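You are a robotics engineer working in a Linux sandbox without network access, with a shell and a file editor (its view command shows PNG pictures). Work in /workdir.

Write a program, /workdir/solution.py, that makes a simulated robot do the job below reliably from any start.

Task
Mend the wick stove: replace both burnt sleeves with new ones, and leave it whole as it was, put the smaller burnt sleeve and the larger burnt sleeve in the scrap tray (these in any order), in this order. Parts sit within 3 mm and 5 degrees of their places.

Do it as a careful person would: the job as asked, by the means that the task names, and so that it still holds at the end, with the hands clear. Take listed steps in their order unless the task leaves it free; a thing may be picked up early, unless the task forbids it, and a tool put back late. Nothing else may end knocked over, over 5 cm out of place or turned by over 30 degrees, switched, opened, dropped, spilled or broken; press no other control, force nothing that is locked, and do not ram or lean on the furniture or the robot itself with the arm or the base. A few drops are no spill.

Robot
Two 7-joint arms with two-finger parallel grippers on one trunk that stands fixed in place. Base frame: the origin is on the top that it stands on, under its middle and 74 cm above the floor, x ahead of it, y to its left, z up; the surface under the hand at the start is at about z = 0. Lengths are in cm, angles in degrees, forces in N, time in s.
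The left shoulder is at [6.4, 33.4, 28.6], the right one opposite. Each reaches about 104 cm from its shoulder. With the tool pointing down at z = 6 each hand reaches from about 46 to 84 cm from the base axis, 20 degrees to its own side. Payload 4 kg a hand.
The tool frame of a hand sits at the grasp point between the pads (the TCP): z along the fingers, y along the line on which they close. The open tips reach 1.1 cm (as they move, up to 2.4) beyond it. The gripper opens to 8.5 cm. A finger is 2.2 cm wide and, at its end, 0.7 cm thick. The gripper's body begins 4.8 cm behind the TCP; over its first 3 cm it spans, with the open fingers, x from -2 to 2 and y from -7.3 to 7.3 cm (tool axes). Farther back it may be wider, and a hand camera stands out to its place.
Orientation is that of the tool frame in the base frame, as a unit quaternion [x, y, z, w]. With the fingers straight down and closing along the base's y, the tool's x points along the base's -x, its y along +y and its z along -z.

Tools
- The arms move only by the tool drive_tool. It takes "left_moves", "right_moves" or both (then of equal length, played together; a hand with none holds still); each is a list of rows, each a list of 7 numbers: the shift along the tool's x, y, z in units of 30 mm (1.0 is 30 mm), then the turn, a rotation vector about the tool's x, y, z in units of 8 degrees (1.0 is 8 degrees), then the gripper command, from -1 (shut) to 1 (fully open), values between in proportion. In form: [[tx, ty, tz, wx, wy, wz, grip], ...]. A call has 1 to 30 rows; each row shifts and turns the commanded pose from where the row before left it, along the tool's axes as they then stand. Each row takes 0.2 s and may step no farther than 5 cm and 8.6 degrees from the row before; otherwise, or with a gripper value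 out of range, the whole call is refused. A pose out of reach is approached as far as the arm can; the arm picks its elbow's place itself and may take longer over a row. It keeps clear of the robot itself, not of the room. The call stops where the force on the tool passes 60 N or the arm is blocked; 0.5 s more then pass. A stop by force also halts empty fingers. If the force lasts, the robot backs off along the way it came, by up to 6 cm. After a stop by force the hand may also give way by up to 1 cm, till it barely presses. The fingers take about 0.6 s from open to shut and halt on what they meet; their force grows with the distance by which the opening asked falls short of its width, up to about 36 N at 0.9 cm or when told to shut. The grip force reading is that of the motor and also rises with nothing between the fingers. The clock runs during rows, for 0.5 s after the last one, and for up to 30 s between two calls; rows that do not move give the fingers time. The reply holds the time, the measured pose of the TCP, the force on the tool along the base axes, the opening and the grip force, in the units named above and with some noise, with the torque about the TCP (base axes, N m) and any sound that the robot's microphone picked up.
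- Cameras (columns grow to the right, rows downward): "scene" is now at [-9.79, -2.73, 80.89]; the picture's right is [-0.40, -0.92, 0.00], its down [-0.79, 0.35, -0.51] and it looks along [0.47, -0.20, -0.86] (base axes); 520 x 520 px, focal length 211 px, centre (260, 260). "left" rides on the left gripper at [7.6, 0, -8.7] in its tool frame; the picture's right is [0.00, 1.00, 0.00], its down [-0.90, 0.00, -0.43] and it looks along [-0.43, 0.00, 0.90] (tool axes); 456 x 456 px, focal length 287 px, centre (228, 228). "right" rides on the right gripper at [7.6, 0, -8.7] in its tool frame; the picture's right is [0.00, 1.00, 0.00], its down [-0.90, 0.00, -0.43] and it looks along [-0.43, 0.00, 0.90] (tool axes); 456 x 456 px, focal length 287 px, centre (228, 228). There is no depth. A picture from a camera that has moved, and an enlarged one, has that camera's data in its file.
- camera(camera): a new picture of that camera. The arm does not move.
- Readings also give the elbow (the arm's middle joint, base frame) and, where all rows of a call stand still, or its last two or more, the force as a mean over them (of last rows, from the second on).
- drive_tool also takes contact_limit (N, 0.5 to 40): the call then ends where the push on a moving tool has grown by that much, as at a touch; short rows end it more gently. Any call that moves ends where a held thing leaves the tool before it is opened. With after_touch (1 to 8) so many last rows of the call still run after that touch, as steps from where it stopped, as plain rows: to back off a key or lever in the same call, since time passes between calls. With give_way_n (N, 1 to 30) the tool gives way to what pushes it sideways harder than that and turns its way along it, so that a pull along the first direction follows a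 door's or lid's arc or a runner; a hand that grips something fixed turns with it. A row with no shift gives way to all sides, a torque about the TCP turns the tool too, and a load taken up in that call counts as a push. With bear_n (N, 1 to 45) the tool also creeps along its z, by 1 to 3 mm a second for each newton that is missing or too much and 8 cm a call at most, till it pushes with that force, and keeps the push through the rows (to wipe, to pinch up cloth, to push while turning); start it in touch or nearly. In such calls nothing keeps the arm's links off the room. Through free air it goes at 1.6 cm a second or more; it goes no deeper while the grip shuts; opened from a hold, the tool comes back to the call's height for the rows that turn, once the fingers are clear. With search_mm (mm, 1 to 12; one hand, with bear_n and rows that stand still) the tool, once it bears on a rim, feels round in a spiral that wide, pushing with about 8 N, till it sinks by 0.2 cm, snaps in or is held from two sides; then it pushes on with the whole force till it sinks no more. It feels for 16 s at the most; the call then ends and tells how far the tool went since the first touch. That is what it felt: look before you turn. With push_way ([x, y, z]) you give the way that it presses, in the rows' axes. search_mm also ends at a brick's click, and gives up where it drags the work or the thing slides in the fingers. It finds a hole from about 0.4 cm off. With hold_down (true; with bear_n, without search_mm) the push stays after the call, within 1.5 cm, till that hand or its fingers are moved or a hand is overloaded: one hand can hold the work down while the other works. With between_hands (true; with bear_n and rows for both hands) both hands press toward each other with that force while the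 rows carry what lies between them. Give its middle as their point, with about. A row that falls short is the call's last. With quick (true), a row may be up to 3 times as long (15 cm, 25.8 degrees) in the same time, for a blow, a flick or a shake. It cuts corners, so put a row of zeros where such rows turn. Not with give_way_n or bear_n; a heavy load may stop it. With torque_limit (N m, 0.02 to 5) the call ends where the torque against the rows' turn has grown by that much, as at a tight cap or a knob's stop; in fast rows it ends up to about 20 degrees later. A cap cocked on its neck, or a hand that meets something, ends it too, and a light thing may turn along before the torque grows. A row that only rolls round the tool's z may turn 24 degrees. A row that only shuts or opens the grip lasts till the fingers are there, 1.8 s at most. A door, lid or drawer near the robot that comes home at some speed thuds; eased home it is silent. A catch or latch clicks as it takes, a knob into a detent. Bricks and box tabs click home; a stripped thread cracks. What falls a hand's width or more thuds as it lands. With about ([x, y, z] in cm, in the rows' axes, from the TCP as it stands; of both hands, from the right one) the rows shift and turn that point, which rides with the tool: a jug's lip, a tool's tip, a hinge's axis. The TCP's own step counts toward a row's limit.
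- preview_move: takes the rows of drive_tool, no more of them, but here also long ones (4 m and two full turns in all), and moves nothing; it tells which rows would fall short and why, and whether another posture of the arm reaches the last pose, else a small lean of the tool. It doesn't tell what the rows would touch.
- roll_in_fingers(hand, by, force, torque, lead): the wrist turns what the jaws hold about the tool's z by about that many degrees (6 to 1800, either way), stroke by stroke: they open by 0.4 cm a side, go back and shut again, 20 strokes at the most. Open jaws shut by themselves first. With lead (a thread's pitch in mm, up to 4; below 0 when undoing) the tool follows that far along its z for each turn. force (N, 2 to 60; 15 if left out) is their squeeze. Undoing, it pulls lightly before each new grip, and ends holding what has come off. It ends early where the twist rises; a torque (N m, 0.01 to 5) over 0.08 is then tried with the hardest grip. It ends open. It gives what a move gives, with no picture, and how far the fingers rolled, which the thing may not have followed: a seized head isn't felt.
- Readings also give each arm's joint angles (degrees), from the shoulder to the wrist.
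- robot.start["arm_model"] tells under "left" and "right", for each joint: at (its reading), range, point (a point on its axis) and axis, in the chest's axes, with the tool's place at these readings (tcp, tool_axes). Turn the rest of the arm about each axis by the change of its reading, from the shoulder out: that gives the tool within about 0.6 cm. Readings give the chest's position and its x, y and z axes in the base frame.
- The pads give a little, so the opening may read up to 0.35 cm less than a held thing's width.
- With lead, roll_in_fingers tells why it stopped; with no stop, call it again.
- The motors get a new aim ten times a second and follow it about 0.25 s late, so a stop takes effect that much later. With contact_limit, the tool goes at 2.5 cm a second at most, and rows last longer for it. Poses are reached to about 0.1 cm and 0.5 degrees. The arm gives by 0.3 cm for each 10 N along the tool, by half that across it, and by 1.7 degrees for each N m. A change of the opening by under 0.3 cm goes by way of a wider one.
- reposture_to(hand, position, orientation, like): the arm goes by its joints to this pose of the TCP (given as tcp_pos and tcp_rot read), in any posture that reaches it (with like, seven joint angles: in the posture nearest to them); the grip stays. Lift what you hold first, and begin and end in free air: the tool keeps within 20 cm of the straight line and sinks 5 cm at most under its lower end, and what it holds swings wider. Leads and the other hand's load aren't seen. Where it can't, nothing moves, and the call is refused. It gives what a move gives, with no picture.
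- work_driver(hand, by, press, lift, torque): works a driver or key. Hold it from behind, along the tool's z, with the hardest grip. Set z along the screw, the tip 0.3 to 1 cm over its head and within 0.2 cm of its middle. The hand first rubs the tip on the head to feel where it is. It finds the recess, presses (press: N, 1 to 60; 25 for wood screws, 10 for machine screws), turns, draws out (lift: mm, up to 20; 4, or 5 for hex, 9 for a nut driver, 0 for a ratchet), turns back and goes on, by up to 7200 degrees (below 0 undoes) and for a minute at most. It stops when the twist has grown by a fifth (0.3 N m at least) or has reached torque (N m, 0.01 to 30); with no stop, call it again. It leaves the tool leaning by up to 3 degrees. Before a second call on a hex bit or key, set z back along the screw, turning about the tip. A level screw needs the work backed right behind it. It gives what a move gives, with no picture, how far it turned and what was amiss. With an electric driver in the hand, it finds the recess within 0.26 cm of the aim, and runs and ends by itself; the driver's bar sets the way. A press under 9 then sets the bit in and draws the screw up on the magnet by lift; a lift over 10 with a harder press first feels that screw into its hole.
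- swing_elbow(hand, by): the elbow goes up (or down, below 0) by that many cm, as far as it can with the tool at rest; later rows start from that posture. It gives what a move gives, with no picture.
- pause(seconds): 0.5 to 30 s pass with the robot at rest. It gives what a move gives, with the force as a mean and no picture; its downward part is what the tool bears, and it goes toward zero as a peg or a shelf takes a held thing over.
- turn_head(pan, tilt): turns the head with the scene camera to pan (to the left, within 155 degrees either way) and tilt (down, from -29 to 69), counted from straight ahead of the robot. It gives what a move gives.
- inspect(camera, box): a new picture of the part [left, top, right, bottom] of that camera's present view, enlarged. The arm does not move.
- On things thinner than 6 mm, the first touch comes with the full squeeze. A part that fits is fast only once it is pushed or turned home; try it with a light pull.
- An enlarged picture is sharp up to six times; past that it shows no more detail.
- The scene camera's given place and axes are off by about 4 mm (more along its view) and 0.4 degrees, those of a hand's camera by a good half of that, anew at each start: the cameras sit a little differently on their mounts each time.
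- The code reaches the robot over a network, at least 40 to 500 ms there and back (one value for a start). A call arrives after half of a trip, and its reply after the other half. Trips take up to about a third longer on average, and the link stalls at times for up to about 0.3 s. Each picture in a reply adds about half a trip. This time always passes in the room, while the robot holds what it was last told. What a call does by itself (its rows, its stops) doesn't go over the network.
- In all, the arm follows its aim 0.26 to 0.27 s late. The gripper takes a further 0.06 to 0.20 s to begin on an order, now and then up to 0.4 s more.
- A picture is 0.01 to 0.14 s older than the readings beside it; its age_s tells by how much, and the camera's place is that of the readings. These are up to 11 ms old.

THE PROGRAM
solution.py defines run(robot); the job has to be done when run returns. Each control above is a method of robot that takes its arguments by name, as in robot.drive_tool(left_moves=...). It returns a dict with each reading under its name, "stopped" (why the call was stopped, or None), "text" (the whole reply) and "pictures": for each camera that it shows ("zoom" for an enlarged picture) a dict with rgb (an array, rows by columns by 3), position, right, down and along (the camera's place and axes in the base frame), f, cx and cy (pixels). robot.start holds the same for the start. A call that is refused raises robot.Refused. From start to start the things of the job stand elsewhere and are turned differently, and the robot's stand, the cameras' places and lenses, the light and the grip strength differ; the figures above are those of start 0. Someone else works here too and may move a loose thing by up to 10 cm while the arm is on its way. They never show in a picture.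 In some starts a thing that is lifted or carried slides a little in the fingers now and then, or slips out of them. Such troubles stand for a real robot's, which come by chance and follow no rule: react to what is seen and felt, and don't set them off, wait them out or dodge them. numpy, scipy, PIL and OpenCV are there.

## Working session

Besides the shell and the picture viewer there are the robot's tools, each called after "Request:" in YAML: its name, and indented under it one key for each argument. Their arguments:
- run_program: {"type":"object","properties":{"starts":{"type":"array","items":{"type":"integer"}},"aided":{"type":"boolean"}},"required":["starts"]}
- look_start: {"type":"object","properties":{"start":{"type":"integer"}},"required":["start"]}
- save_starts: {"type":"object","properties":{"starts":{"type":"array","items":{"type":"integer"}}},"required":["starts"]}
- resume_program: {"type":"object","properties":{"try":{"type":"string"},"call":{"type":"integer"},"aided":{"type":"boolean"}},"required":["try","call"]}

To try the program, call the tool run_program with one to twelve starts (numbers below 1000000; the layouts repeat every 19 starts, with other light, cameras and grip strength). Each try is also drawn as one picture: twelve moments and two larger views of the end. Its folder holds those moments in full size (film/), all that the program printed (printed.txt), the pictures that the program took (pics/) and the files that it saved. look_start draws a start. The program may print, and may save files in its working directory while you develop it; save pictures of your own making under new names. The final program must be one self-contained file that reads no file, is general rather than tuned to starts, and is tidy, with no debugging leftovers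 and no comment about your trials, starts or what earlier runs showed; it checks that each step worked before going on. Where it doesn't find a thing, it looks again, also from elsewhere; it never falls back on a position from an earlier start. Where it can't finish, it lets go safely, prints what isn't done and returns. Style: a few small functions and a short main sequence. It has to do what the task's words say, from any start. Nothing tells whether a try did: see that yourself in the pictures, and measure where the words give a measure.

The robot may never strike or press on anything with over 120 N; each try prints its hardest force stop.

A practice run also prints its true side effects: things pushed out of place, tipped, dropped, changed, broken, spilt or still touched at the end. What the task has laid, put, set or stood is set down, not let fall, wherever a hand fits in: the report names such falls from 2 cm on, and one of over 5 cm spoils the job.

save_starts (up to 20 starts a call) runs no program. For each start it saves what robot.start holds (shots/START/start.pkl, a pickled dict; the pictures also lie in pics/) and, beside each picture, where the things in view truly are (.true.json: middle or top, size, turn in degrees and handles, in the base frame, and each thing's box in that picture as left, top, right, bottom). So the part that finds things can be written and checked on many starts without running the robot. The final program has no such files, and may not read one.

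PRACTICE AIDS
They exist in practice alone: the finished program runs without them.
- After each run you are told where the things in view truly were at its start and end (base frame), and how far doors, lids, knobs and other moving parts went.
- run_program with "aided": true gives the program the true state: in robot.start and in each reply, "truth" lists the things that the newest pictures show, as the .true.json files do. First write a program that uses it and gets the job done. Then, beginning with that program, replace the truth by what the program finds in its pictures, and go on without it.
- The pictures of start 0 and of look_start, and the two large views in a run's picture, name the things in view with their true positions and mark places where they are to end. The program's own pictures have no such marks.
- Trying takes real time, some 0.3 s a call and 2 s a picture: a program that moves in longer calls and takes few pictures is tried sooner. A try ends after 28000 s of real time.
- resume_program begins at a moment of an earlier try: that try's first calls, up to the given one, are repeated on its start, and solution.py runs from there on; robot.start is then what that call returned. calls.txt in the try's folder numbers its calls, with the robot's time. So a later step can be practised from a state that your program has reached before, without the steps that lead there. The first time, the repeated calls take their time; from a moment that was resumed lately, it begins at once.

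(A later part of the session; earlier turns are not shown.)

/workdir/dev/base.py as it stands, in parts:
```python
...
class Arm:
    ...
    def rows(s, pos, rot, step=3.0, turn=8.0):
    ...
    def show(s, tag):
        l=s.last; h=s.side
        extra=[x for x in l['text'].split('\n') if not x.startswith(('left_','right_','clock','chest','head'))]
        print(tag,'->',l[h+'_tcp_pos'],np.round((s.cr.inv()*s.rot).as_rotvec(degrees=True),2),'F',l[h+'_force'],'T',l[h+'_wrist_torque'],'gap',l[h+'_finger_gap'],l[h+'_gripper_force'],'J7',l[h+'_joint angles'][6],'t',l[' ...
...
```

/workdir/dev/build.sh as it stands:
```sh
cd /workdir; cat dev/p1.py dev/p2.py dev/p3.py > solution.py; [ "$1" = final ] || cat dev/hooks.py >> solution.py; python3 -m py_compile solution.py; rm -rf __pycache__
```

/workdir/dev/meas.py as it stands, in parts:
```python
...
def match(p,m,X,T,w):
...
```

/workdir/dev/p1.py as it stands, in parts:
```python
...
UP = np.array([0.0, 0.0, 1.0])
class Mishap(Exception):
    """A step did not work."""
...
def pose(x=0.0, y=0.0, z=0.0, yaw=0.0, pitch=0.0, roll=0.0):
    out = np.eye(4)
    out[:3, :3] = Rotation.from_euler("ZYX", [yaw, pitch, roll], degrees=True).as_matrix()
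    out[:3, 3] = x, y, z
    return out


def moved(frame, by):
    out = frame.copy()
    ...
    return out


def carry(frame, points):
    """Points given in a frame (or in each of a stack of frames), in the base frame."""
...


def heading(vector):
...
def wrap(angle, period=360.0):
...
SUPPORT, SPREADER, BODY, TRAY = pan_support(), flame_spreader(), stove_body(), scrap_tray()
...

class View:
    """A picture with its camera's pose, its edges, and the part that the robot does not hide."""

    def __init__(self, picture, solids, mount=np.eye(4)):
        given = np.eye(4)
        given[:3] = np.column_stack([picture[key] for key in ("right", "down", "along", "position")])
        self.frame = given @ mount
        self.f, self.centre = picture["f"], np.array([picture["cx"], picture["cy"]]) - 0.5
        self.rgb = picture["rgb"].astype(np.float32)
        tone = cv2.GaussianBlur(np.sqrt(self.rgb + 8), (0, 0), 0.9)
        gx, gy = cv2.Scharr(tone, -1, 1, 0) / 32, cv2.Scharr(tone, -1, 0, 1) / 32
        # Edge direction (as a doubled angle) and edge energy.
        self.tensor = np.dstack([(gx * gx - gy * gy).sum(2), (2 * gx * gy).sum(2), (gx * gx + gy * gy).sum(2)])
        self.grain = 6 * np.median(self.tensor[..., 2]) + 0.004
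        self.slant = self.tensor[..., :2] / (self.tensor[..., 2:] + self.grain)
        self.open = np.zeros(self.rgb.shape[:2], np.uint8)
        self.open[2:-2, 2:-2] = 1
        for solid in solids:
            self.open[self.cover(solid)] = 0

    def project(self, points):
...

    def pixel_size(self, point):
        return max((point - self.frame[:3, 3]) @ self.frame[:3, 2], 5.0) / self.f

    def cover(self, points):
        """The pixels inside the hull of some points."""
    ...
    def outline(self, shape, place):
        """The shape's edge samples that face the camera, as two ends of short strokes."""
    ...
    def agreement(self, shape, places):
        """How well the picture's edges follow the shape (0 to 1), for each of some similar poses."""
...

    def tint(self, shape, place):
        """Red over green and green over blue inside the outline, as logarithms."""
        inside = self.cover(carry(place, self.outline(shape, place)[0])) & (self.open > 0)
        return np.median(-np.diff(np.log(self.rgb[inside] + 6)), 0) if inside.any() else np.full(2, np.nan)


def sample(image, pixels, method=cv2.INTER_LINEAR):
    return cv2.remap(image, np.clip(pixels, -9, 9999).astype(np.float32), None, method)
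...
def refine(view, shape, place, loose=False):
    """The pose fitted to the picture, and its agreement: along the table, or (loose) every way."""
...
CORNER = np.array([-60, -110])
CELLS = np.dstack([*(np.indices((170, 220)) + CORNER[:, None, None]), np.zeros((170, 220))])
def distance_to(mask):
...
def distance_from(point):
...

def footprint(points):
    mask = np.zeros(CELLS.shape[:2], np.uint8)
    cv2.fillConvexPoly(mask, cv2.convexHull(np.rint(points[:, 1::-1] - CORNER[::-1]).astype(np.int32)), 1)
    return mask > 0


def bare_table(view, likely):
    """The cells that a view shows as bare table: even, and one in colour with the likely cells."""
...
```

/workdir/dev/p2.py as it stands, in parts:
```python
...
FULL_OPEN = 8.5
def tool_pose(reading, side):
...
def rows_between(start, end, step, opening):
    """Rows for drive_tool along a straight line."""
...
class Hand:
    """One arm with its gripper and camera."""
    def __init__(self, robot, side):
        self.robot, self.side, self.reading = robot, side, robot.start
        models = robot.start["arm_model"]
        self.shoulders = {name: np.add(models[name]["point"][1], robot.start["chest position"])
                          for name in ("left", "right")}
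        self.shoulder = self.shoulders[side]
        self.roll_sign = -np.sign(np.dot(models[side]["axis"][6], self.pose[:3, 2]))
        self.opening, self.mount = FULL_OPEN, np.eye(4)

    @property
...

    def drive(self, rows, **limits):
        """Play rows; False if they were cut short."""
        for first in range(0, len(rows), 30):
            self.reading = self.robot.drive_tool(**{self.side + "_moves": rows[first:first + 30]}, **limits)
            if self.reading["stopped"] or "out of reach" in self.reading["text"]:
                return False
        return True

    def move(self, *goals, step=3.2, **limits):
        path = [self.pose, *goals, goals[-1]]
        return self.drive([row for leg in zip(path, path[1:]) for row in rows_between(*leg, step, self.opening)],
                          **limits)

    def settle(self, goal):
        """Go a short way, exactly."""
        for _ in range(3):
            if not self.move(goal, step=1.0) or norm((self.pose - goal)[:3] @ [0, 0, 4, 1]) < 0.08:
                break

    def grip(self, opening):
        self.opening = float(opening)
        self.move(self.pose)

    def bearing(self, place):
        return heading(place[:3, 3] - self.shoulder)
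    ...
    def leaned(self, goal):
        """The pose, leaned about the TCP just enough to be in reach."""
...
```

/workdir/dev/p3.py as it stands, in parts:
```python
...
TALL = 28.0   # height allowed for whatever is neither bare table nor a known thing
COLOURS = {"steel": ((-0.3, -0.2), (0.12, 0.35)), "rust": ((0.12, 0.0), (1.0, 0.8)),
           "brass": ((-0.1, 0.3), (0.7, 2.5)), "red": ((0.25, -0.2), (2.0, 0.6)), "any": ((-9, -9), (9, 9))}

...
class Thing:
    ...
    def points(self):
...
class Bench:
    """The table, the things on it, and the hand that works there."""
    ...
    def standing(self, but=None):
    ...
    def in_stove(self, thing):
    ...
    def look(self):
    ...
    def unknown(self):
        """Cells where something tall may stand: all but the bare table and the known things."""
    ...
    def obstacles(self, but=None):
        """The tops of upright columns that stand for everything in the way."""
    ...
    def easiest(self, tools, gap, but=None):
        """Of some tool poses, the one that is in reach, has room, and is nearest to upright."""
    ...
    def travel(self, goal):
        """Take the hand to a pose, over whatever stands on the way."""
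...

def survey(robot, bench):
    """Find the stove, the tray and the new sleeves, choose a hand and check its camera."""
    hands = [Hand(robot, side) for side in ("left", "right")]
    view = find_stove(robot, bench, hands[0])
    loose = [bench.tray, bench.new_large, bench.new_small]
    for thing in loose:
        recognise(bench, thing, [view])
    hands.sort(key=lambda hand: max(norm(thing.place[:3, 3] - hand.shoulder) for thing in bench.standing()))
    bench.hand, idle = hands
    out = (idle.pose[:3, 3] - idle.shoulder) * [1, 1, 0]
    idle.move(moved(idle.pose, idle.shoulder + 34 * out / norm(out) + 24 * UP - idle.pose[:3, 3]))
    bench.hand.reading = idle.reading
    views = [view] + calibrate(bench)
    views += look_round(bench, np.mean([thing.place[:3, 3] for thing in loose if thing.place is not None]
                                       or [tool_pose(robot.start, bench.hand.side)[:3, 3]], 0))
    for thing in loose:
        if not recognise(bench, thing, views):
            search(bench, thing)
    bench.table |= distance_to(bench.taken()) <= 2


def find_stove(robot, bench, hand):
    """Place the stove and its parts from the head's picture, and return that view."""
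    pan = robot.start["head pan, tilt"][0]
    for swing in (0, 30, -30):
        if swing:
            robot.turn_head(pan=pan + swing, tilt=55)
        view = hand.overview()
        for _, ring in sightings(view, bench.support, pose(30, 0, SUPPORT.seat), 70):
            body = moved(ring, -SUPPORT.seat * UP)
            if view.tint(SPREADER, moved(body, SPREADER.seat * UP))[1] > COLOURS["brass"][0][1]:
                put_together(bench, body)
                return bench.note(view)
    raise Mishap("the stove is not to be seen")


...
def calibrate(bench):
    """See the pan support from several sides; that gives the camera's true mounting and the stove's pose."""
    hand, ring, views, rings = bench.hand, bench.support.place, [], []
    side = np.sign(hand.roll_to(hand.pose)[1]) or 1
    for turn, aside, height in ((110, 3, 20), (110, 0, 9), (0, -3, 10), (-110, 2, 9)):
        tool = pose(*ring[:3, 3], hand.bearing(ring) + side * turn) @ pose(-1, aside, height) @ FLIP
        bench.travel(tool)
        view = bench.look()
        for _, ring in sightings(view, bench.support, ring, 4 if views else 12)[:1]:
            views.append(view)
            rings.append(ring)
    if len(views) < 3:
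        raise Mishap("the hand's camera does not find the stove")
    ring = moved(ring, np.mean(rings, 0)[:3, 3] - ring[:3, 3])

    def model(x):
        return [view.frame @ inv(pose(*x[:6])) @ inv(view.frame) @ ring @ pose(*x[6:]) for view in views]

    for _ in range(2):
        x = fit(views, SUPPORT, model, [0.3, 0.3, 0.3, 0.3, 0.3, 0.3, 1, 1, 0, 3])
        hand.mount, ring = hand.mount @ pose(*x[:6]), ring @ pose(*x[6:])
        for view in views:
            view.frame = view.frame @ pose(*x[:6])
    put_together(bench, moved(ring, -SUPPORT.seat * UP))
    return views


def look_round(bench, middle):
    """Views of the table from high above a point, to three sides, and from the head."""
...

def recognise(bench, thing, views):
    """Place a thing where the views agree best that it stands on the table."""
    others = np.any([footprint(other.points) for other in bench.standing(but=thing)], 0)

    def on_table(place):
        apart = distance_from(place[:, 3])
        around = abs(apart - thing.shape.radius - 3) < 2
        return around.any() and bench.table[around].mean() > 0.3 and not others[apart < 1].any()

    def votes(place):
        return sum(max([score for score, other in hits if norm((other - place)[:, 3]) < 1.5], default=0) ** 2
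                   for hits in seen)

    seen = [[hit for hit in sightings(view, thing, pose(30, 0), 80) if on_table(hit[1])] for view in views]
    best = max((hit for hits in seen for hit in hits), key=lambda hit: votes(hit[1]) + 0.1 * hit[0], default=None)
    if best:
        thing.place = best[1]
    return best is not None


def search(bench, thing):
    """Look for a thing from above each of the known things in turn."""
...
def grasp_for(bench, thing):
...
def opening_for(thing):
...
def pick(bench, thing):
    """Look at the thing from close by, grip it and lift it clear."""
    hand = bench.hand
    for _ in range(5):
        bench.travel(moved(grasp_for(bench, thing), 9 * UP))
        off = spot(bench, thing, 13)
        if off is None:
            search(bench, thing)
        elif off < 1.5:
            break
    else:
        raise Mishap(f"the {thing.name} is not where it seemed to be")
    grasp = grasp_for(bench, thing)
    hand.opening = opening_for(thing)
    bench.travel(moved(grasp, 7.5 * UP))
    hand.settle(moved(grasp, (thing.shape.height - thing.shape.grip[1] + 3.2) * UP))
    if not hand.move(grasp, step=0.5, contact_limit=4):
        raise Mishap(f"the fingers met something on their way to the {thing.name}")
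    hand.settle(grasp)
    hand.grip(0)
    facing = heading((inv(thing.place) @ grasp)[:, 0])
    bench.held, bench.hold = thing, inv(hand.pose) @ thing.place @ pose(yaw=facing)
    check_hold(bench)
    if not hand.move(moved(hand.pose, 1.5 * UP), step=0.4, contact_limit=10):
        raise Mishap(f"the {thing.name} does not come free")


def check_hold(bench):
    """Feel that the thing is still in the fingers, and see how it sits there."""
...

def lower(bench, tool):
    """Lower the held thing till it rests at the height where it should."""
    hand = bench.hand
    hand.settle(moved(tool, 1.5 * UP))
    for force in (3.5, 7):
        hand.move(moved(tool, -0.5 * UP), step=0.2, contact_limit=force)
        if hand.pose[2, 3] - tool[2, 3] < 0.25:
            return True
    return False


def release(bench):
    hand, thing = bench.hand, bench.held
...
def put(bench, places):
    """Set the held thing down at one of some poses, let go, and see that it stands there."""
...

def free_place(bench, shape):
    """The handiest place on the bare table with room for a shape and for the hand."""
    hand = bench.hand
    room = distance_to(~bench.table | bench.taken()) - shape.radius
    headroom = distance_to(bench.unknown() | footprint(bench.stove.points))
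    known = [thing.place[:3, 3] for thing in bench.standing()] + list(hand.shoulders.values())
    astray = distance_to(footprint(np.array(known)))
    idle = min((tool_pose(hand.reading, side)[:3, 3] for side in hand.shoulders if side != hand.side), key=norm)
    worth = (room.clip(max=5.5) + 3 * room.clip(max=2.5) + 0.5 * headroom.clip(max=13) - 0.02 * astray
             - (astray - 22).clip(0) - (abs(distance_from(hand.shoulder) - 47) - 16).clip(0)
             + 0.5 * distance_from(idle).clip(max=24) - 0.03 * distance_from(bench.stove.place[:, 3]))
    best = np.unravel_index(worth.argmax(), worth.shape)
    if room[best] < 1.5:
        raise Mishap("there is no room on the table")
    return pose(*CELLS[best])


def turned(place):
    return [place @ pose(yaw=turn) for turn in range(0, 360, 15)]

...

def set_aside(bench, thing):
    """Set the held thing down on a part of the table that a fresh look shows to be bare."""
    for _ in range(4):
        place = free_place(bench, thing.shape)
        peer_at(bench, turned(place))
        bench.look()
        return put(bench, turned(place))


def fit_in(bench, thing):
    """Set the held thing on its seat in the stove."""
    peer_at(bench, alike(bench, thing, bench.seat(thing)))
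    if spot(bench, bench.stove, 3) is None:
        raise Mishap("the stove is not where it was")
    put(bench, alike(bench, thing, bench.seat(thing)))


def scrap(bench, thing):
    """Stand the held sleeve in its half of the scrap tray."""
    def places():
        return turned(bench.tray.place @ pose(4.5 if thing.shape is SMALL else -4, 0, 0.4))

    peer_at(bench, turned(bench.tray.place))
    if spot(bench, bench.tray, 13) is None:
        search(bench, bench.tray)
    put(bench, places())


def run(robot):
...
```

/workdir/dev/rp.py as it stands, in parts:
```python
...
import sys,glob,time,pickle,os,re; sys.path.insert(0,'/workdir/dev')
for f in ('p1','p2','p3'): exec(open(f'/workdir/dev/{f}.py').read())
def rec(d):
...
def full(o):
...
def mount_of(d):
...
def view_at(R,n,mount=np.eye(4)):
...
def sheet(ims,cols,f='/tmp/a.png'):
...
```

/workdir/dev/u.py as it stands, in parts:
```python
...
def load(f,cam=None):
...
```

View /tmp/a.png

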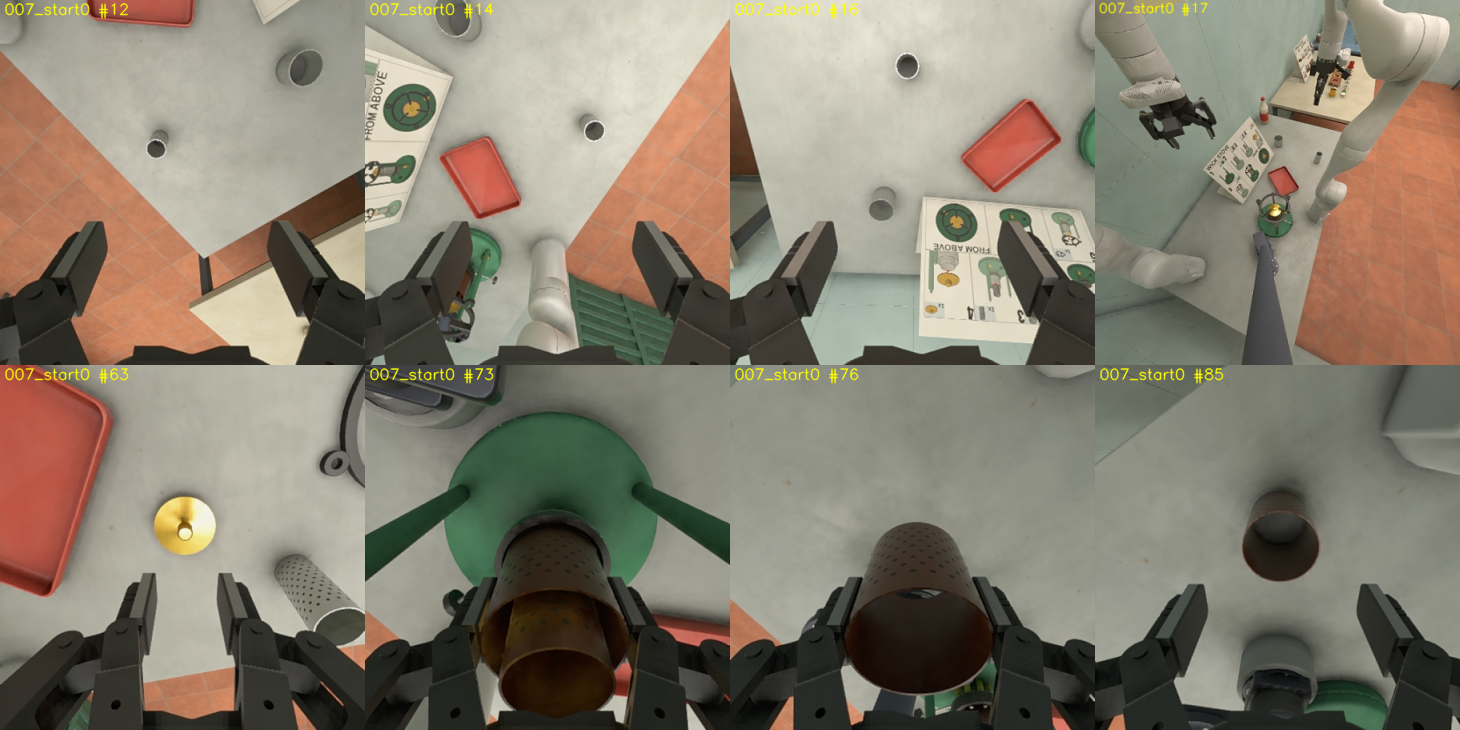

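```bash
cd /workdir; cat dev/t3.py dev/t2.py; cat dev/u.py; ls runs/005_start1 runs/006_start18 | head -60
```

```text
from t1 import *
ims=[]
for d in sorted(glob.glob('runs/00[56]_start*')):
    s=int(d.split('start')[1])
    if s==37: continue
    side='left' if s==18 else 'right'; C=np.array([38.9,37.5] if s==18 else [12,-10.6])
    st=pickle.load(open(f'shots/{s}/start.pkl','rb'))
    vs=[View(st['pictures']['scene'],list(H(side,st).arm_solids('scene')))]+[V(f'{d}/{n}.pkl',side=side) for n in ['st','h0','h1','h2']]
    free=np.zeros(CELLS.shape[:2],bool); cnt=0
    for v in vs:
        b=bare_table(v,free|(distance_from(C)<18)); free|=b; cnt=cnt+b
    im=sample(vs[0].rgb,vs[0].project(cv2.resize(CELLS,None,fx=2,fy=2))).astype('u1'); c=cv2.resize(cnt.astype('u1'),None,fx=2,fy=2,interpolation=0)
    im[c>0]=im[c>0]*.5+np.array([0,0,127]); im[c==1,0]+=90
    ims.append(im[::-1,::-1][20:310,60:390])
sheet(ims,5)
from t1 import *
import json
for d in sorted(glob.glob('runs/00[56]_start*')):
    s=int(d.split('start')[1]); 
    if s%19==18: continue
    st=pickle.load(open(f'shots/{s}/start.pkl','rb'))
    T=pickle.load(open(d+'/h0.pkl','rb'))['truth']+json.load(open(f'shots/{s}/pics/000_scene.true.json'))['things']
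    tr={'S':[t['centre'] for t in T if t['name']=='new sleeve' and t['size'][0]==4][0],'L':[t['centre'] for t in T if t['name']=='new sleeve' and t['size'][0]==6][0],'T':[t['top'] for t in T if t['name']=='stove scrap'][0],'P':[12,-10.6]}
    vs=[View(st['pictures']['scene'],np.eye(4),[])]+[V(f'{d}/h{i}.pkl') for i in range(3)]
    out=[];t=time.time()
    for k,sh,z,yaws in [('S',SMALL,0,[0]),('L',LARGE,0,[0]),('P',SUPPORT,19.6,[0]),('T',TRAY,0,range(0,180,15))]:
        o=[]
        for v in vs[:1 if k in'PT' else 4]:
            hits=sorted([h for y in yaws for h in scan(v,sh,pose(30,-25,z,y),50,6)],key=lambda h:-h[0])[:6]
            hits=[refine(v,sh,h[1]) for h in hits]
            g=[h[0] for h in hits if norm(h[1][:2,3]-tr[k][:2])<2]; b=[h[0] for h in hits if norm(h[1][:2,3]-tr[k][:2])>=2]
            o.append('%2d/%2d'%(100*max(g+[0]),100*max(b+[0])))
        out.append(k+' '+' '.join(o))
    print('%2d'%s,' | '.join(out),round(time.time()-t,1))
import numpy as np,pickle
def load(f,cam=None):
    p=pickle.load(open(f,'rb'))
    if 'pictures' in p: p=p['pictures'][cam] if cam else list(p['pictures'].values())[0]
    return p
def ray(p,u,v): return p['along']+p['right']*(u-p['cx'])/p['f']+p['down']*(v-p['cy'])/p['f']
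def atz(p,u,v,z):
    d=ray(p,u,v); return p['position']+d*(z-p['position'][2])/d[2]
def tri(obs):
    A=np.zeros((3,3));b=np.zeros(3)
    for p,u,v in obs:
        d=ray(p,u,v);d/=np.linalg.norm(d);M=np.eye(3)-np.outer(d,d);A+=M;b+=M@p['position']
    return np.linalg.solve(A,b)
runs/005_start1:
calls.txt
film
film.png
h0.pkl
h0.png
h1.pkl
h1.png
h2.pkl
h2.png
pics
printed.txt
solution.py
st.pkl
st.png
tile0.pkl
tile0.png
tile1.pkl
tile1.png
tile2.pkl
tile2.png
tile3.pkl
tile3.png

runs/006_start18:
calls.txt
film
film.png
h0.pkl
h0.png
h1.pkl
h1.png
h2.pkl
h2.png
log.txt
pics
printed.txt
solution.py
st.pkl
st.png
tile0.pkl
tile0.png
tile1.pkl
tile1.png
tile2.pkl
tile2.png
tile3.pkl
tile3.png
```

```bash
cd /workdir; cat > dev/replay.py <<'E'
"""feed recorded replies to the program"""
exec(open('/workdir/dev/rp.py').read().split("if __name__")[0])
class Fake:
    class Refused(Exception): pass
    def __init__(s,R): s.R=R; s.n=0; s.start=full(R[0][2])
    def __getattr__(s,name):
        def f(**k):
            s.n+=1
            if s.n>=len(s.R) or s.R[s.n][0]!=name: raise SystemExit(f'diverged at {s.n}: {name}')
            return full(s.R[s.n][2])
        return f
if __name__=='__main__':
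    import cProfile,pstats
    pr=cProfile.Profile(); pr.enable()
    try: run(Fake(rec(sys.argv[1])))
    except SystemExit as e: print(e)
    pr.disable(); pstats.Stats(pr).sort_stats('cumtime').print_stats(22)
E
python3 dev/replay.py 007_start0 | cut -c1-130
```

```text
Not done: the larger burnt sleeve does not stand where it was put
         10903128 function calls (10902458 primitive calls) in 222.407 seconds

   Ordered by: cumulative time
   List reduced from 365 to 22 due to restriction <22>

   ncalls  tottime  percall  cumtime  percall filename:lineno(function)
        1    0.007    0.007  222.362  222.362 <string>:421(run)
       41    0.036    0.001  215.244    5.250 <string>:22(sightings)
        1    0.000    0.000  212.497  212.497 <string>:130(survey)
   233/82    0.032    0.000  209.038    2.549 {built-in method builtins.sorted}
      645    0.062    0.000  209.036    0.324 <string>:26(<genexpr>)
      151    3.844    0.025  208.939    1.384 <string>:259(scan)
        6    0.003    0.001  204.138   34.023 <string>:210(recognise)
    60506    7.343    0.000  201.492    0.003 <string>:187(agreement)
    61536   20.088    0.000  125.424    0.002 <string>:181(strokes)
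   184608    0.554    0.000   85.017    0.000 <string>:183(<genexpr>)
   347507   55.881    0.000   55.881    0.000 <string>:158(project)
   684065   37.859    0.000   37.859    0.000 {method 'reduce' of 'numpy.ufunc' objects}
   131963   30.529    0.000   31.364    0.000 <string>:37(carry)
   123108    0.952    0.000   26.920    0.000 <string>:214(sample)
   313100    0.423    0.000   20.123    0.000 {method 'sum' of 'numpy.ndarray' objects}
   123108   18.706    0.000   18.706    0.000 {remap}
    61711    7.566    0.000   14.204    0.000 <string>:173(outline)
    61536    6.206    0.000   10.354    0.000 <string>:218(doubled)
        3    0.000    0.000    7.055    2.352 <string>:393(set_aside)
        3    0.000    0.000    6.055    2.018 <string>:348(put)
```

```bash
cd /workdir; cat > /tmp/m.py <<'E'
exec(open('/workdir/dev/rp.py').read().split("if __name")[0])
R=rec('007_start0'); M=mount_of('007_start0')
ims=[]; tab=np.zeros(CELLS.shape[:2],bool)
for n in (1,17,4,6,8,10,12,14,16,31):
    v=view_at(R,n,M); b=bare_table(v,(tab&(n!=17))|(distance_from(np.array([12,-10.6]))<18)|(distance_from(0*UP)<14))
    if n!=17: tab|=b
    big=cv2.resize(CELLS,None,fx=2,fy=2); im=sample(v.rgb,v.project(big))*(.5+.5*sample(v.open,v.project(big)))[...,None]; c=cv2.resize(b.astype('u1'),None,fx=2,fy=2,interpolation=0)
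    im[c>0]=im[c>0]*.5+np.array([0,0,127]); ims.append(im.astype('u1')[::-1,::-1][20:310,60:390])
sheet(ims,5)
E
python3 /tmp/m.py
```

```text
(no output)
```

View /tmp/a.png

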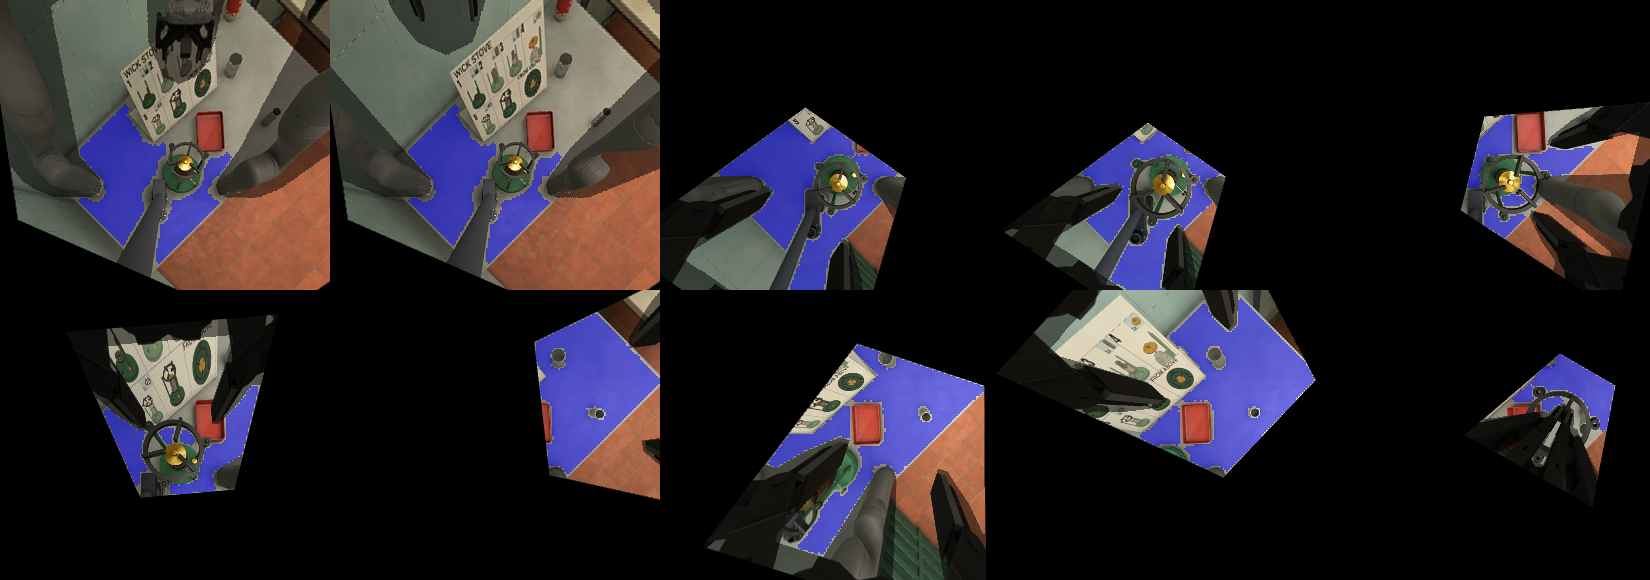

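```bash
cd /workdir; cat > dev/ed.py <<'E'
"""edit helpers: replace a top-level function / method / text"""
import re
def sub(f,old,new):
    p=f'/workdir/dev/{f}.py'; s=open(p).read(); assert s.count(old)==1,(s.count(old),old); open(p,'w').write(s.replace(old,new))
def fn(f,name,new):
    p=f'/workdir/dev/{f}.py'; L=open(p).read().split('\n')
    i=[k for k,l in enumerate(L) if re.match(r'\s*def %s\('%name,l)]; assert len(i)==1,(name,i); i=i[0]
    ind=len(L[i])-len(L[i].lstrip()); j=i+1
    while j<len(L) and (not L[j].strip() or len(L[j])-len(L[j].lstrip())>ind): j+=1
    if new.strip():
        while not L[j-1].strip(): j-=1
    L[i:j]=new.strip('\n').split('\n') if new.strip() else []
    open(p,'w').write('\n'.join(L))
E
cat > /tmp/e.py <<'E'
import sys; sys.path.insert(0,'/workdir/dev')
from ed import *
fn('p1','pixel_size','''
    def level(self, pixels, height):
        """The points at a height that some pixels show."""
        rays = np.c_[(pixels - self.centre) / self.f, np.ones(len(pixels))] @ self.frame[:3, :3].T
        return self.frame[:3, 3] + rays * (height - self.frame[2, 3]) / np.minimum(rays[:, 2:], -0.01)
''')
fn('p1','tint','''
    def tint(self, shape, place):
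        """Red over green and green over blue in the warmer part of the outline's inside, as logarithms."""
        inside = self.cover(carry(place, self.outline(shape, place)[0])) & (self.open > 0)
        tints = -np.diff(np.log(cv2.GaussianBlur(self.rgb, (0, 0), 1)[inside] + 6))
        return np.percentile(tints, 75, axis=0) if inside.any() else np.full(2, np.nan)
''')
fn('p1','scan','''
def scan(view, shape, place, region):
    """In each tile of the picture, the likeliest pose of a shape that is shifted about a region of the table."""
    middle = carry(place, [shape.height / 2 * UP])[0]
    tile = np.array(list(product(np.arange(0, 22.5, 2.5), repeat=2)))
    corners = np.array(list(product(np.arange(0, len(view.rgb), 22.5), repeat=2)))
    spots = view.level((corners[:, None] + tile).reshape(-1, 2), middle[2]).reshape(len(corners), -1, 3)
    for shifts, wanted in zip(spots - middle, within(region, spots)):
        if wanted.any():
            places = np.repeat(place[None], wanted.sum(), 0)
            places[:, :3, 3] += shifts[wanted]
            scores = view.agreement(shape, places)
            yield scores.max(), places[scores.argmax()]
''')
sub('p1','def footprint(points):','''def within(region, points):
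    return sample(region.astype(np.uint8), points[..., 1::-1] - CORNER[::-1], cv2.INTER_NEAREST) > 0


def footprint(points):''')
sub('p2','''        self.opening, self.mount = FULL_OPEN, np.eye(4)
''','''        self.opening, self.mount, self.aim = FULL_OPEN, np.eye(4), self.pose
''')
fn('p2','drive','''
    def drive(self, rows, **limits):
        """Play rows; False if they were cut short."""
        for first in range(0, len(rows), 30):
            self.reading = self.robot.drive_tool(**{self.side + "_moves": rows[first:first + 30]}, **limits)
            if self.reading["stopped"] or "out of reach" in self.reading["text"]:
                self.aim = self.pose
                return False
        return True
''')
fn('p2','move','''
    def move(self, *goals, step=3.2, **limits):
        """Go through some poses, making up for half of what the last move missed."""
        path, self.aim = [(self.pose + self.aim) / 2, *goals, goals[-1]], goals[-1]
        return self.drive([row for leg in zip(path, path[1:]) for row in rows_between(*leg, step, self.opening)],
                          **limits)
''')
fn('p2','settle','''
    def settle(self, goal):
        """Take out what is left of a move's error."""
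        for _ in range(3):
            if norm((self.pose - goal)[:3] @ [0, 0, 4, 1]) < 0.12 or not self.move(goal, step=1.0):
                break
''')
fn('p2','grip','''
    def grip(self, opening):
        self.opening = float(opening)
        self.drive(rows_between(self.aim, self.aim, 1, self.opening) * 2)
''')
sub('p3','''COLOURS = {"steel": ((-0.3, -0.2), (0.12, 0.35)), "rust": ((0.12, 0.0), (1.0, 0.8)),
           "brass": ((-0.1, 0.3), (0.7, 2.5)), "red": ((0.25, -0.2), (2.0, 0.6)), "any": ((-9, -9), (9, 9))}''',
'''COLOURS = {"steel": ((-0.3, -0.2), (0.15, 0.4)), "rust": ((0.15, 0.0), (1.2, 1.5)),
           "brass": ((-0.1, 0.4), (0.8, 3.5)), "red": ((0.35, -0.2), (2.0, 0.6)), "any": ((-9, -9), (9, 9))}''')
fn('p3','sightings','''
def sightings(view, thing, guesses, region):
    """Agreements and poses of what looks like the thing, shifted from some guesses into a region; the best first."""
    shape, (low, high) = thing.shape, COLOURS[thing.colour]
    hits, found = [hit for guess in guesses for hit in scan(view, shape, guess, region)], []
    while hits and len(found) < 5:
        place = max(hits, key=lambda hit: hit[0])[1]
        hits = [hit for hit in hits if norm((hit[1] - place)[:, 3]) > 1]
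        turned = [place @ pose(yaw=wrap(turn, shape.period)) for turn in np.arange(0, shape.period, 2.0)]
        place = max(turned, key=lambda option: view.agreement(shape, option[None]), default=place)
        found.append(refine(view, shape, place))
    return sorted(((score, place) for score, place in found if score > shape.least
                   and np.all((low < (tint := view.tint(shape, place))) & (tint < high))), key=lambda hit: -hit[0])


def stances(shape, place):
    """The poses from which to look for a shape that stood at place."""
    return [place @ pose(yaw=turn) for turn in (range(-90, 90, 9) if shape is TRAY else [0])]
''')
fn('p3','survey','''
def survey(robot, bench):
    """Find the stove, the tray and the new sleeves, choose a hand and check its camera."""
    hands = [Hand(robot, side) for side in ("left", "right")]
    view = find_stove(robot, bench, hands[0])
    gaze = view.level(view.centre[None], 0)[0]
    bench.hand, idle = sorted(hands, key=lambda hand: norm(gaze + bench.stove.place[:3, 3] - 2 * hand.shoulder))
    middle = (gaze + bench.hand.pose[:3, 3]) / 2
    out = (idle.pose[:3, 3] - idle.shoulder) * [1, 1, 0]
    idle.move(moved(idle.pose, idle.shoulder + 34 * out / norm(out) + 24 * UP - idle.pose[:3, 3]))
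    bench.hand.reading = idle.reading
    views = [view] + calibrate(bench) + look_round(bench, middle)
    for thing in (bench.tray, bench.new_large, bench.new_small):
        if not recognise(bench, thing, views):
            search(bench, thing)
    bench.table |= distance_to(bench.taken()) <= 2
''')
sub('p3','sightings(view, bench.support, pose(30, 0, SUPPORT.seat), 70)','sightings(view, bench.support, [pose(z=SUPPORT.seat)], distance_from(pose(25)[:, 3]) < 65)')
sub('p3','((110, 3, 20), (110, 0, 9), (0, -3, 10), (-110, 2, 9))','((110, 7, 20), (110, -2, 9), (0, -4, 11), (-110, 3, 9))')
sub('p3','sightings(view, bench.support, ring, 4 if views else 12)','sightings(view, bench.support, [ring], distance_from(ring[:, 3]) < 12)')
fn('p3','recognise','''
def recognise(bench, thing, views):
    """Place a thing where the views agree best that it stands on the table."""
    def votes(place):
        return sum(max([score for score, other in hits if norm((other - place)[:, 3]) < 1.5], default=0) ** 3
                   for hits in seen)

    region = footprint(CELLS[bench.table]) & (distance_to(bench.table) < thing.shape.radius + 3) & ~bench.taken(thing)
    seen = [sightings(view, thing, stances(thing.shape, pose()), region) for view in views]
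    best = max((hit for hits in seen for hit in hits), key=lambda hit: votes(hit[1]) + 0.1 * hit[0], default=None)
    if best and votes(best[1]) > 0.2:
        thing.place = best[1]
        return True
    return False
''')
fn('p3','taken','''
    def taken(self, but=None):
        return np.any([footprint(thing.points) for thing in self.standing(but)], 0)
''')
fn('p3','spot','''
def spot(bench, thing):
    """Take a picture and place the thing anew if it shows nearby; how far it was off, or None."""
    apart = distance_from(thing.place[:, 3])
    region = apart < 2 if bench.in_stove(thing) else (apart < 13) & ~bench.taken(thing)
    found = sightings(bench.look(), thing, stances(thing.shape, thing.place), region)
    if not found:
        return None
    before, thing.place = thing.place, found[0][1]
    return norm((thing.place - before)[:, 3])
''')
fn('p3','pick','''
def approach(bench, thing):
    """Bring the open fingers just above the thing, following it if it has been moved; the pose to grip in."""
    height = 10
    for _ in range(7):
        bench.hand.opening = FULL_OPEN if height == 10 else opening_for(thing)
        bench.travel(moved(grasp_for(bench, thing), height * UP))
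        off = spot(bench, thing)
        if off is None:
            search(bench, thing)
        elif off < 0.6 and height < 10:
            return grasp_for(bench, thing)
        height = 10 if off is None or off > 2 else 5.5
    raise Mishap(f"the {thing.name} is not where it seemed to be")


def pick(bench, thing):
    """Grip the thing and lift it clear."""
    hand, grasp = bench.hand, approach(bench, thing)
    hand.settle(moved(grasp, 5.5 * UP))
    if not hand.move(grasp, step=0.5, contact_limit=4):
        raise Mishap(f"the fingers met something on their way to the {thing.name}")
    hand.settle(grasp)
    hand.grip(0)
    if abs(hand.gap - thing.shape.width) > 0.45:
        raise Mishap(f"the fingers missed the {thing.name}")
    facing = heading((inv(thing.place) @ grasp)[:, 0])
    bench.held, bench.hold = thing, inv(hand.pose) @ thing.place @ pose(yaw=facing)
    if not hand.move(moved(hand.pose, 1.5 * UP), step=0.4, contact_limit=10):
        raise Mishap(f"the {thing.name} does not come free")
    check_hold(bench)
''')
fn('p3','hover','''
def hover(bench, places):
    """Bring the held thing exactly above the handiest of some poses; the tool pose that would put it there."""
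    tool = bench.easiest([place @ inv(bench.hold) for place in places], opening_for(bench.held))
    place, columns = tool @ bench.hold, bench.obstacles()
    below = columns[norm(columns[:, :2] - place[:2, 3], axis=1) < bench.held.shape.radius, 2]
    height = (below - place[2, 3]).max(initial=0) + 3
    for _ in range(3):
        bench.travel(moved(tool, height * UP))
        check_hold(bench)
        before, tool = tool, place @ inv(bench.hold)
        if norm((tool - before)[:, 3]) < 0.3:
            break
    bench.hand.settle(moved(tool, height * UP))
    return tool
''')
fn('p3','lower','''
def lower(bench, tool):
    """Lower the held thing till it rests; False unless that is at the height where it should."""
    hand = bench.hand
    if hand.move(moved(tool, 1.6 * UP), step=0.5, contact_limit=3.5):
        hand.settle(moved(tool, 1.6 * UP))
        for force in (3.5, 7):
            hand.move(moved(tool, -0.6 * UP), step=0.2, contact_limit=force)
            if hand.pose[2, 3] - tool[2, 3] < 0.25:
                return True
    return False
''')
sub('p3','''    off = spot(bench, thing, 13)
''','''    off = spot(bench, thing)
''')
fn('p3','free_place','''
def free_place(bench, shape):
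    """The handiest place on the bare table with room for a shape and for the hand."""
    hand = bench.hand
    room = distance_to(~bench.table | bench.taken()) - shape.radius
    headroom = distance_to(bench.unknown() | footprint(bench.stove.points))
    known = [thing.place[:3, 3] for thing in bench.standing()] + list(hand.shoulders.values())
    astray = distance_to(footprint(np.array(known)))
    idle, = (footprint(np.array([shoulder, tool_pose(hand.reading, side)[:3, 3]]))
             for side, shoulder in hand.shoulders.items() if side != hand.side)
    worth = (0.2 * room.clip(max=6) + room.clip(max=4) + 3 * room.clip(max=2.5) + 0.5 * headroom.clip(max=12)
             - (astray - 22).clip(0) - (abs(distance_from(hand.shoulder) - 47) - 17).clip(0)
             + 0.5 * distance_to(idle).clip(max=22) + CELLS[..., 0].clip(max=16)
             - 0.02 * distance_from(hand.pose[:, 3]))
    best = np.unravel_index(np.where(room > 1.5, worth, -np.inf).argmax(), worth.shape)
    if room[best] <= 1.5:
        raise Mishap("there is no room on the table")
    return pose(*CELLS[best])
''')
fn('p3','set_aside','''
def set_aside(bench, thing):
    put(bench, turned(free_place(bench, thing.shape)))
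''')
sub('p3','spot(bench, bench.stove, 3)','spot(bench, bench.stove)')
sub('p3','spot(bench, bench.tray, 13)','spot(bench, bench.tray)')
fn('p3','run','''
def recover(bench):
    """After a mishap: draw the hand back, and open it unless it still holds its load."""
    hand, thing = bench.hand, bench.held
    if thing:
        hand.grip(0)
        if abs(hand.gap - thing.shape.width) < 0.45:
            hand.move(moved(hand.pose, 2 * UP), step=0.5, contact_limit=10)
            return
        thing.place, bench.held = pose(*(hand.pose @ bench.hold)[:2, 3]), None
    hand.grip(min(hand.gap + 2, FULL_OPEN))
    hand.move(hand.leaned(moved(hand.pose, 8 * UP)), step=1.5)


def transfer(bench, thing, action):
    """Pick a thing up and do something with it, trying again after a mishap."""
    for tries_left in range(4, -1, -1):
        try:
            if not bench.held:
                pick(bench, thing)
            return action(bench, thing)
        except Mishap:
            recover(bench)
            if not tries_left:
                raise


def run(robot):
    bench = Bench()
    steps = [(thing, set_aside) for thing in (bench.support, bench.spreader, bench.burnt_large, bench.burnt_small)]
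    steps += [(thing, fit_in) for thing in (bench.new_small, bench.new_large, bench.spreader, bench.support)]
    steps += [(thing, scrap) for thing in (bench.burnt_small, bench.burnt_large)]
    try:
        survey(robot, bench)
        for thing, action in steps:
            transfer(bench, thing, action)
    except (Mishap, robot.Refused) as why:
        print("Not done:", why)
''')
sub('p3','range(4, -1, -1)','range(1, -1, -1)')
E
python3 /tmp/e.py && sh dev/build.sh && python3 dev/replay.py 007_start0 | cut -c1-130 | head -16
```

```text
diverged at 21: camera
         11103102 function calls (11102106 primitive calls) in 149.564 seconds

   Ordered by: cumulative time
   List reduced from 373 to 22 due to restriction <22>

   ncalls  tottime  percall  cumtime  percall filename:lineno(function)
        1    0.000    0.000  149.526  149.526 <string>:446(run)
        1    0.001    0.001  148.889  148.889 <string>:132(survey)
       33    1.053    0.032  147.569    4.472 <string>:22(sightings)
    58818    2.439    0.000  138.448    0.002 <string>:262(scan)
    64629    4.840    0.000  135.056    0.002 <string>:189(agreement)
        3    0.061    0.020  134.897   44.966 <string>:208(recognise)
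    65494   13.136    0.000   82.337    0.001 <string>:183(strokes)
   196482    0.422    0.000   55.366    0.000 <string>:185(<genexpr>)
   137449   34.806    0.000   34.806    0.000 <string>:158(project)
```

```bash
cd /workdir; cat > /tmp/e.py <<'E'
import sys; sys.path.insert(0,'/workdir/dev')
from ed import *
sub('p1','''        tone = cv2.GaussianBlur(np.sqrt(self.rgb + 8), (0, 0), 0.9)
''','''        # Red over green and green over blue, as logarithms.
        self.tints = -np.diff(np.log(cv2.GaussianBlur(self.rgb, (0, 0), 1.2) + 6))
        tone = cv2.GaussianBlur(np.sqrt(self.rgb + 8), (0, 0), 0.9)
''')
fn('p1','tint','''
    def tint(self, shape, place):
        """The tint of the warmer part of what lies inside the outline."""
        inside = self.cover(carry(place, self.outline(shape, place)[0])) & (self.open > 0)
        return np.percentile(self.tints[inside], 75, axis=0) if inside.any() else np.full(2, np.nan)


def looks(tints, colour):
    low, high = COLOURS[colour]
    return ((low < tints) & (tints < high)).all(-1)
''')
s=open('/workdir/dev/p3.py').read(); i=s.index('COLOURS = '); j=s.index('}\n',i)+2; col=s[i:j]
sub('p3',col,'')
sub('p1','class View:',col+'\n\nclass View:')
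fn('p1','scan','''
def scan(view, shape, colour, place, region):
    """In each tile of the picture, the likeliest pose of a shape that is shifted about a region of the table."""
    middle = carry(place, [shape.height / 2 * UP])[0]
    corners = np.array(list(product(np.arange(0, len(view.rgb), 22.5), repeat=2)))
    pixels = corners[:, None] + list(product(np.arange(0, 22.5, 2.5), repeat=2))
    spots = view.level(pixels.reshape(-1, 2), middle[2]).reshape(len(corners), -1, 3)
    coloured = cv2.dilate(cv2.erode(view.open * looks(view.tints, colour), None), np.ones((25, 25)))
    for shifts, wanted in zip(spots - middle, within(region, spots) & (sample(coloured, pixels) > 0)):
        if wanted.any():
            places = np.repeat(place[None], wanted.sum(), 0)
            places[:, :3, 3] += shifts[wanted]
            scores = view.agreement(shape, places)
            yield scores.max(), places[scores.argmax()]
''')
fn('p3','sightings','''
def sightings(view, thing, guesses, region):
    """Agreements and poses of what looks like the thing, shifted from some guesses into a region; the best first."""
    shape, found = thing.shape, []
    hits = [hit for guess in guesses for hit in scan(view, shape, thing.colour, guess, region)]
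    while hits and len(found) < 5:
        place = max(hits, key=lambda hit: hit[0])[1]
        hits = [hit for hit in hits if norm((hit[1] - place)[:, 3]) > 1]
        turned = [place @ pose(yaw=wrap(turn, shape.period)) for turn in np.arange(0, shape.period, 2.0)]
        place = max(turned, key=lambda option: view.agreement(shape, option[None]), default=place)
        found.append(refine(view, shape, place))
    return sorted((hit for hit in found if hit[0] > shape.least and looks(view.tint(shape, hit[1]), thing.colour)),
                  key=lambda hit: -hit[0])
''')
sub('p3','''view.tint(SPREADER, moved(body, SPREADER.seat * UP))[1] > COLOURS["brass"][0][1]''','''looks(view.tint(SPREADER, moved(body, SPREADER.seat * UP)), "brass")''')
E
python3 /tmp/e.py && sh dev/build.sh && python3 dev/replay.py 007_start0 | cut -c1-130 | head -12
```

```text
diverged at 21: camera
         4605414 function calls (4604310 primitive calls) in 53.745 seconds

   Ordered by: cumulative time
   List reduced from 376 to 22 due to restriction <22>

   ncalls  tottime  percall  cumtime  percall filename:lineno(function)
        1    0.001    0.001   53.706   53.706 <string>:444(run)
        1    0.001    0.001   53.034   53.034 <string>:130(survey)
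       33    0.326    0.010   51.607    1.564 <string>:20(sightings)
    17108    1.033    0.000   44.750    0.003 <string>:272(scan)
    22919    1.641    0.000   42.227    0.002 <string>:195(agreement)
```

Request:
run_program:
  starts: [0,1,2,3]
  aided: true

```text
start 0: the program ran to its end; ended at 488 s after 227 calls; force stops 0; side effects: none; picture: runs/008_start0/film.png
truly, at the start (base frame, cm): new sleeve middle [63.6, -35.0, 3.4], turned 158.0 degrees; new sleeve middle [38.3, -52.7, 4.2], turned 116.0 degrees; flame spreader middle [12.0, -10.6, 17.6], turned -45.0 degrees; pan support middle [12.7, -9.9, 20.6], turned -45.0 degrees; burnt sleeve middle [12.0, -10.6, 11.9], turned -45.0 degrees; stove scrap top [32.9, -24.7, 0.4], turned -177.0 degrees; leaflet middle [49.2, -6.3, 13.3], turned -48.0 degrees; scrap tray middle [32.9, -24.7, 1.3], turned -177.0 degrees; wick stove body middle [11.9, -10.7, 10.4], turned -45.0 degrees
truly, at the end (base frame, cm): new sleeve middle [12.0, -10.6, 11.9], turned -117.0 degrees; flame spreader middle [12.0, -10.6, 17.6], turned 61.0 degrees; pan support middle [12.8, -9.9, 20.6], turned -45.0 degrees; burnt sleeve middle [37.7, -24.5, 4.6], turned -42.0 degrees; burnt sleeve middle [48.0, -37.0, 3.4], turned -45.0 degrees; stove scrap top [32.9, -24.7, 0.4], turned -177.0 degrees
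mishap #196 the smaller burnt sleeve does not stand where it was put
mishap #225 the smaller burnt sleeve is not to be found
Not done: the smaller burnt sleeve is not to be found

start 1: the program ran to its end; ended at 288 s after 121 calls; force stops 0; side effects: none; picture: runs/008_start1/film.png
truly, at the start (base frame, cm): new sleeve middle [36.2, -56.5, 3.4], turned 1.0 degrees; new sleeve middle [36.8, -21.2, 4.2], turned 97.0 degrees; flame spreader middle [12.0, -10.6, 17.6], turned -45.0 degrees; pan support middle [12.7, -9.9, 20.6], turned -45.0 degrees; burnt sleeve middle [12.0, -10.6, 11.9], turned -45.0 degrees; stove scrap top [60.4, -45.5, 0.4], turned 100.0 degrees
truly, at the end (base frame, cm): new sleeve middle [36.2, -56.5, 3.4], turned 1.0 degrees; new sleeve middle [36.8, -21.2, 4.2], turned 97.0 degrees; flame spreader middle [48.2, -59.9, 1.4], turned -60.0 degrees; pan support middle [36.7, -37.3, 1.0], turned -45.0 degrees; burnt sleeve middle [49.1, -32.0, 4.2], turned -31.0 degrees; burnt sleeve middle [46.0, -48.8, 3.4], turned -45.0 degrees; stove scrap top [60.4, -45.5, 0.4], turned 100.0 degrees
mishap #89 the smaller burnt sleeve does not stand where it was put
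mishap #119 the smaller burnt sleeve is not where it seemed to be
Not done: the smaller burnt sleeve is not where it seemed to be

start 2: the program ran to its end; ended at 191 s after 56 calls; force stops 0; side effects: none; picture: runs/008_start2/film.png
truly, at the start (base frame, cm): new sleeve middle [30.7, -22.4, 3.4], turned -48.0 degrees; new sleeve middle [41.9, -58.8, 4.2], turned 105.0 degrees; flame spreader middle [12.0, -10.6, 17.6], turned -45.0 degrees; pan support middle [12.7, -9.9, 20.6], turned -45.0 degrees; burnt sleeve middle [12.0, -10.6, 11.9], turned -45.0 degrees; stove scrap top [43.5, -37.1, 0.4], turned -59.0 degrees; leaflet middle [63.3, -16.6, 13.3], turned -52.0 degrees; scrap tray middle [43.5, -37.1, 1.3], turned -59.0 degrees
truly, at the end (base frame, cm): new sleeve middle [38.8, -26.6, 4.2], turned -70.0 degrees; new sleeve middle [41.9, -58.8, 4.2], turned 105.0 degrees; flame spreader middle [12.0, -10.6, 17.6], turned -45.0 degrees; pan support middle [42.1, -23.4, 4.2], turned -2.0 degrees; burnt sleeve middle [12.0, -10.6, 11.9], turned -45.0 degrees; stove scrap top [43.9, -37.7, 0.4], turned -60.0 degrees
mishap #28 the arm was stopped on its way
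mishap #54 the pan support is not to be found
Not done: the pan support is not to be found

start 3: the program ran to its end; ended at 849 s after 374 calls; force stops 0; side effects: none; picture: runs/008_start3/film.png
truly, at the start (base frame, cm): new sleeve middle [27.1, -21.6, 3.4], turned 91.0 degrees; new sleeve middle [40.1, -56.6, 4.2], turned 51.0 degrees; flame spreader middle [12.0, -10.6, 17.6], turned -45.0 degrees; pan support middle [12.7, -9.9, 20.6], turned -45.0 degrees; burnt sleeve middle [12.0, -10.6, 12.7], turned -45.0 degrees; burnt sleeve middle [12.0, -10.6, 11.9], turned -45.0 degrees; stove scrap top [36.2, -35.6, 0.4], turned -150.0 degrees; scrap tray middle [36.2, -35.6, 1.3], turned -150.0 degrees
truly, at the end (base frame, cm): new sleeve middle [12.0, -10.6, 11.9], turned 76.0 degrees; new sleeve middle [12.1, -10.5, 12.7], turned 127.0 degrees; flame spreader middle [12.1, -10.6, 17.6], turned -44.0 degrees; pan support middle [12.7, -9.8, 20.6], turned -45.0 degrees; burnt sleeve middle [40.1, -33.4, 4.6], turned -107.0 degrees; burnt sleeve middle [51.1, -67.2, 3.4], turned -74.0 degrees; stove scrap top [36.2, -35.6, 0.4], turned -150.0 degrees; scrap tray middle [36.2, -35.6, 1.3], turned -150.0 degrees; leaflet middle [62.6, -18.5, 13.3], turned -54.0 degrees; wick stove body middle [11.9, -10.7, 10.4], turned -45.0 degrees
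mishap #71 the larger burnt sleeve does not stand where it was put
mishap #202 the fingers met something on their way to the pan support
mishap #351 the smaller burnt sleeve is not to be found
mishap #372 the smaller burnt sleeve does not stand where it was put
Not done: the smaller burnt sleeve does not stand where it was put
```

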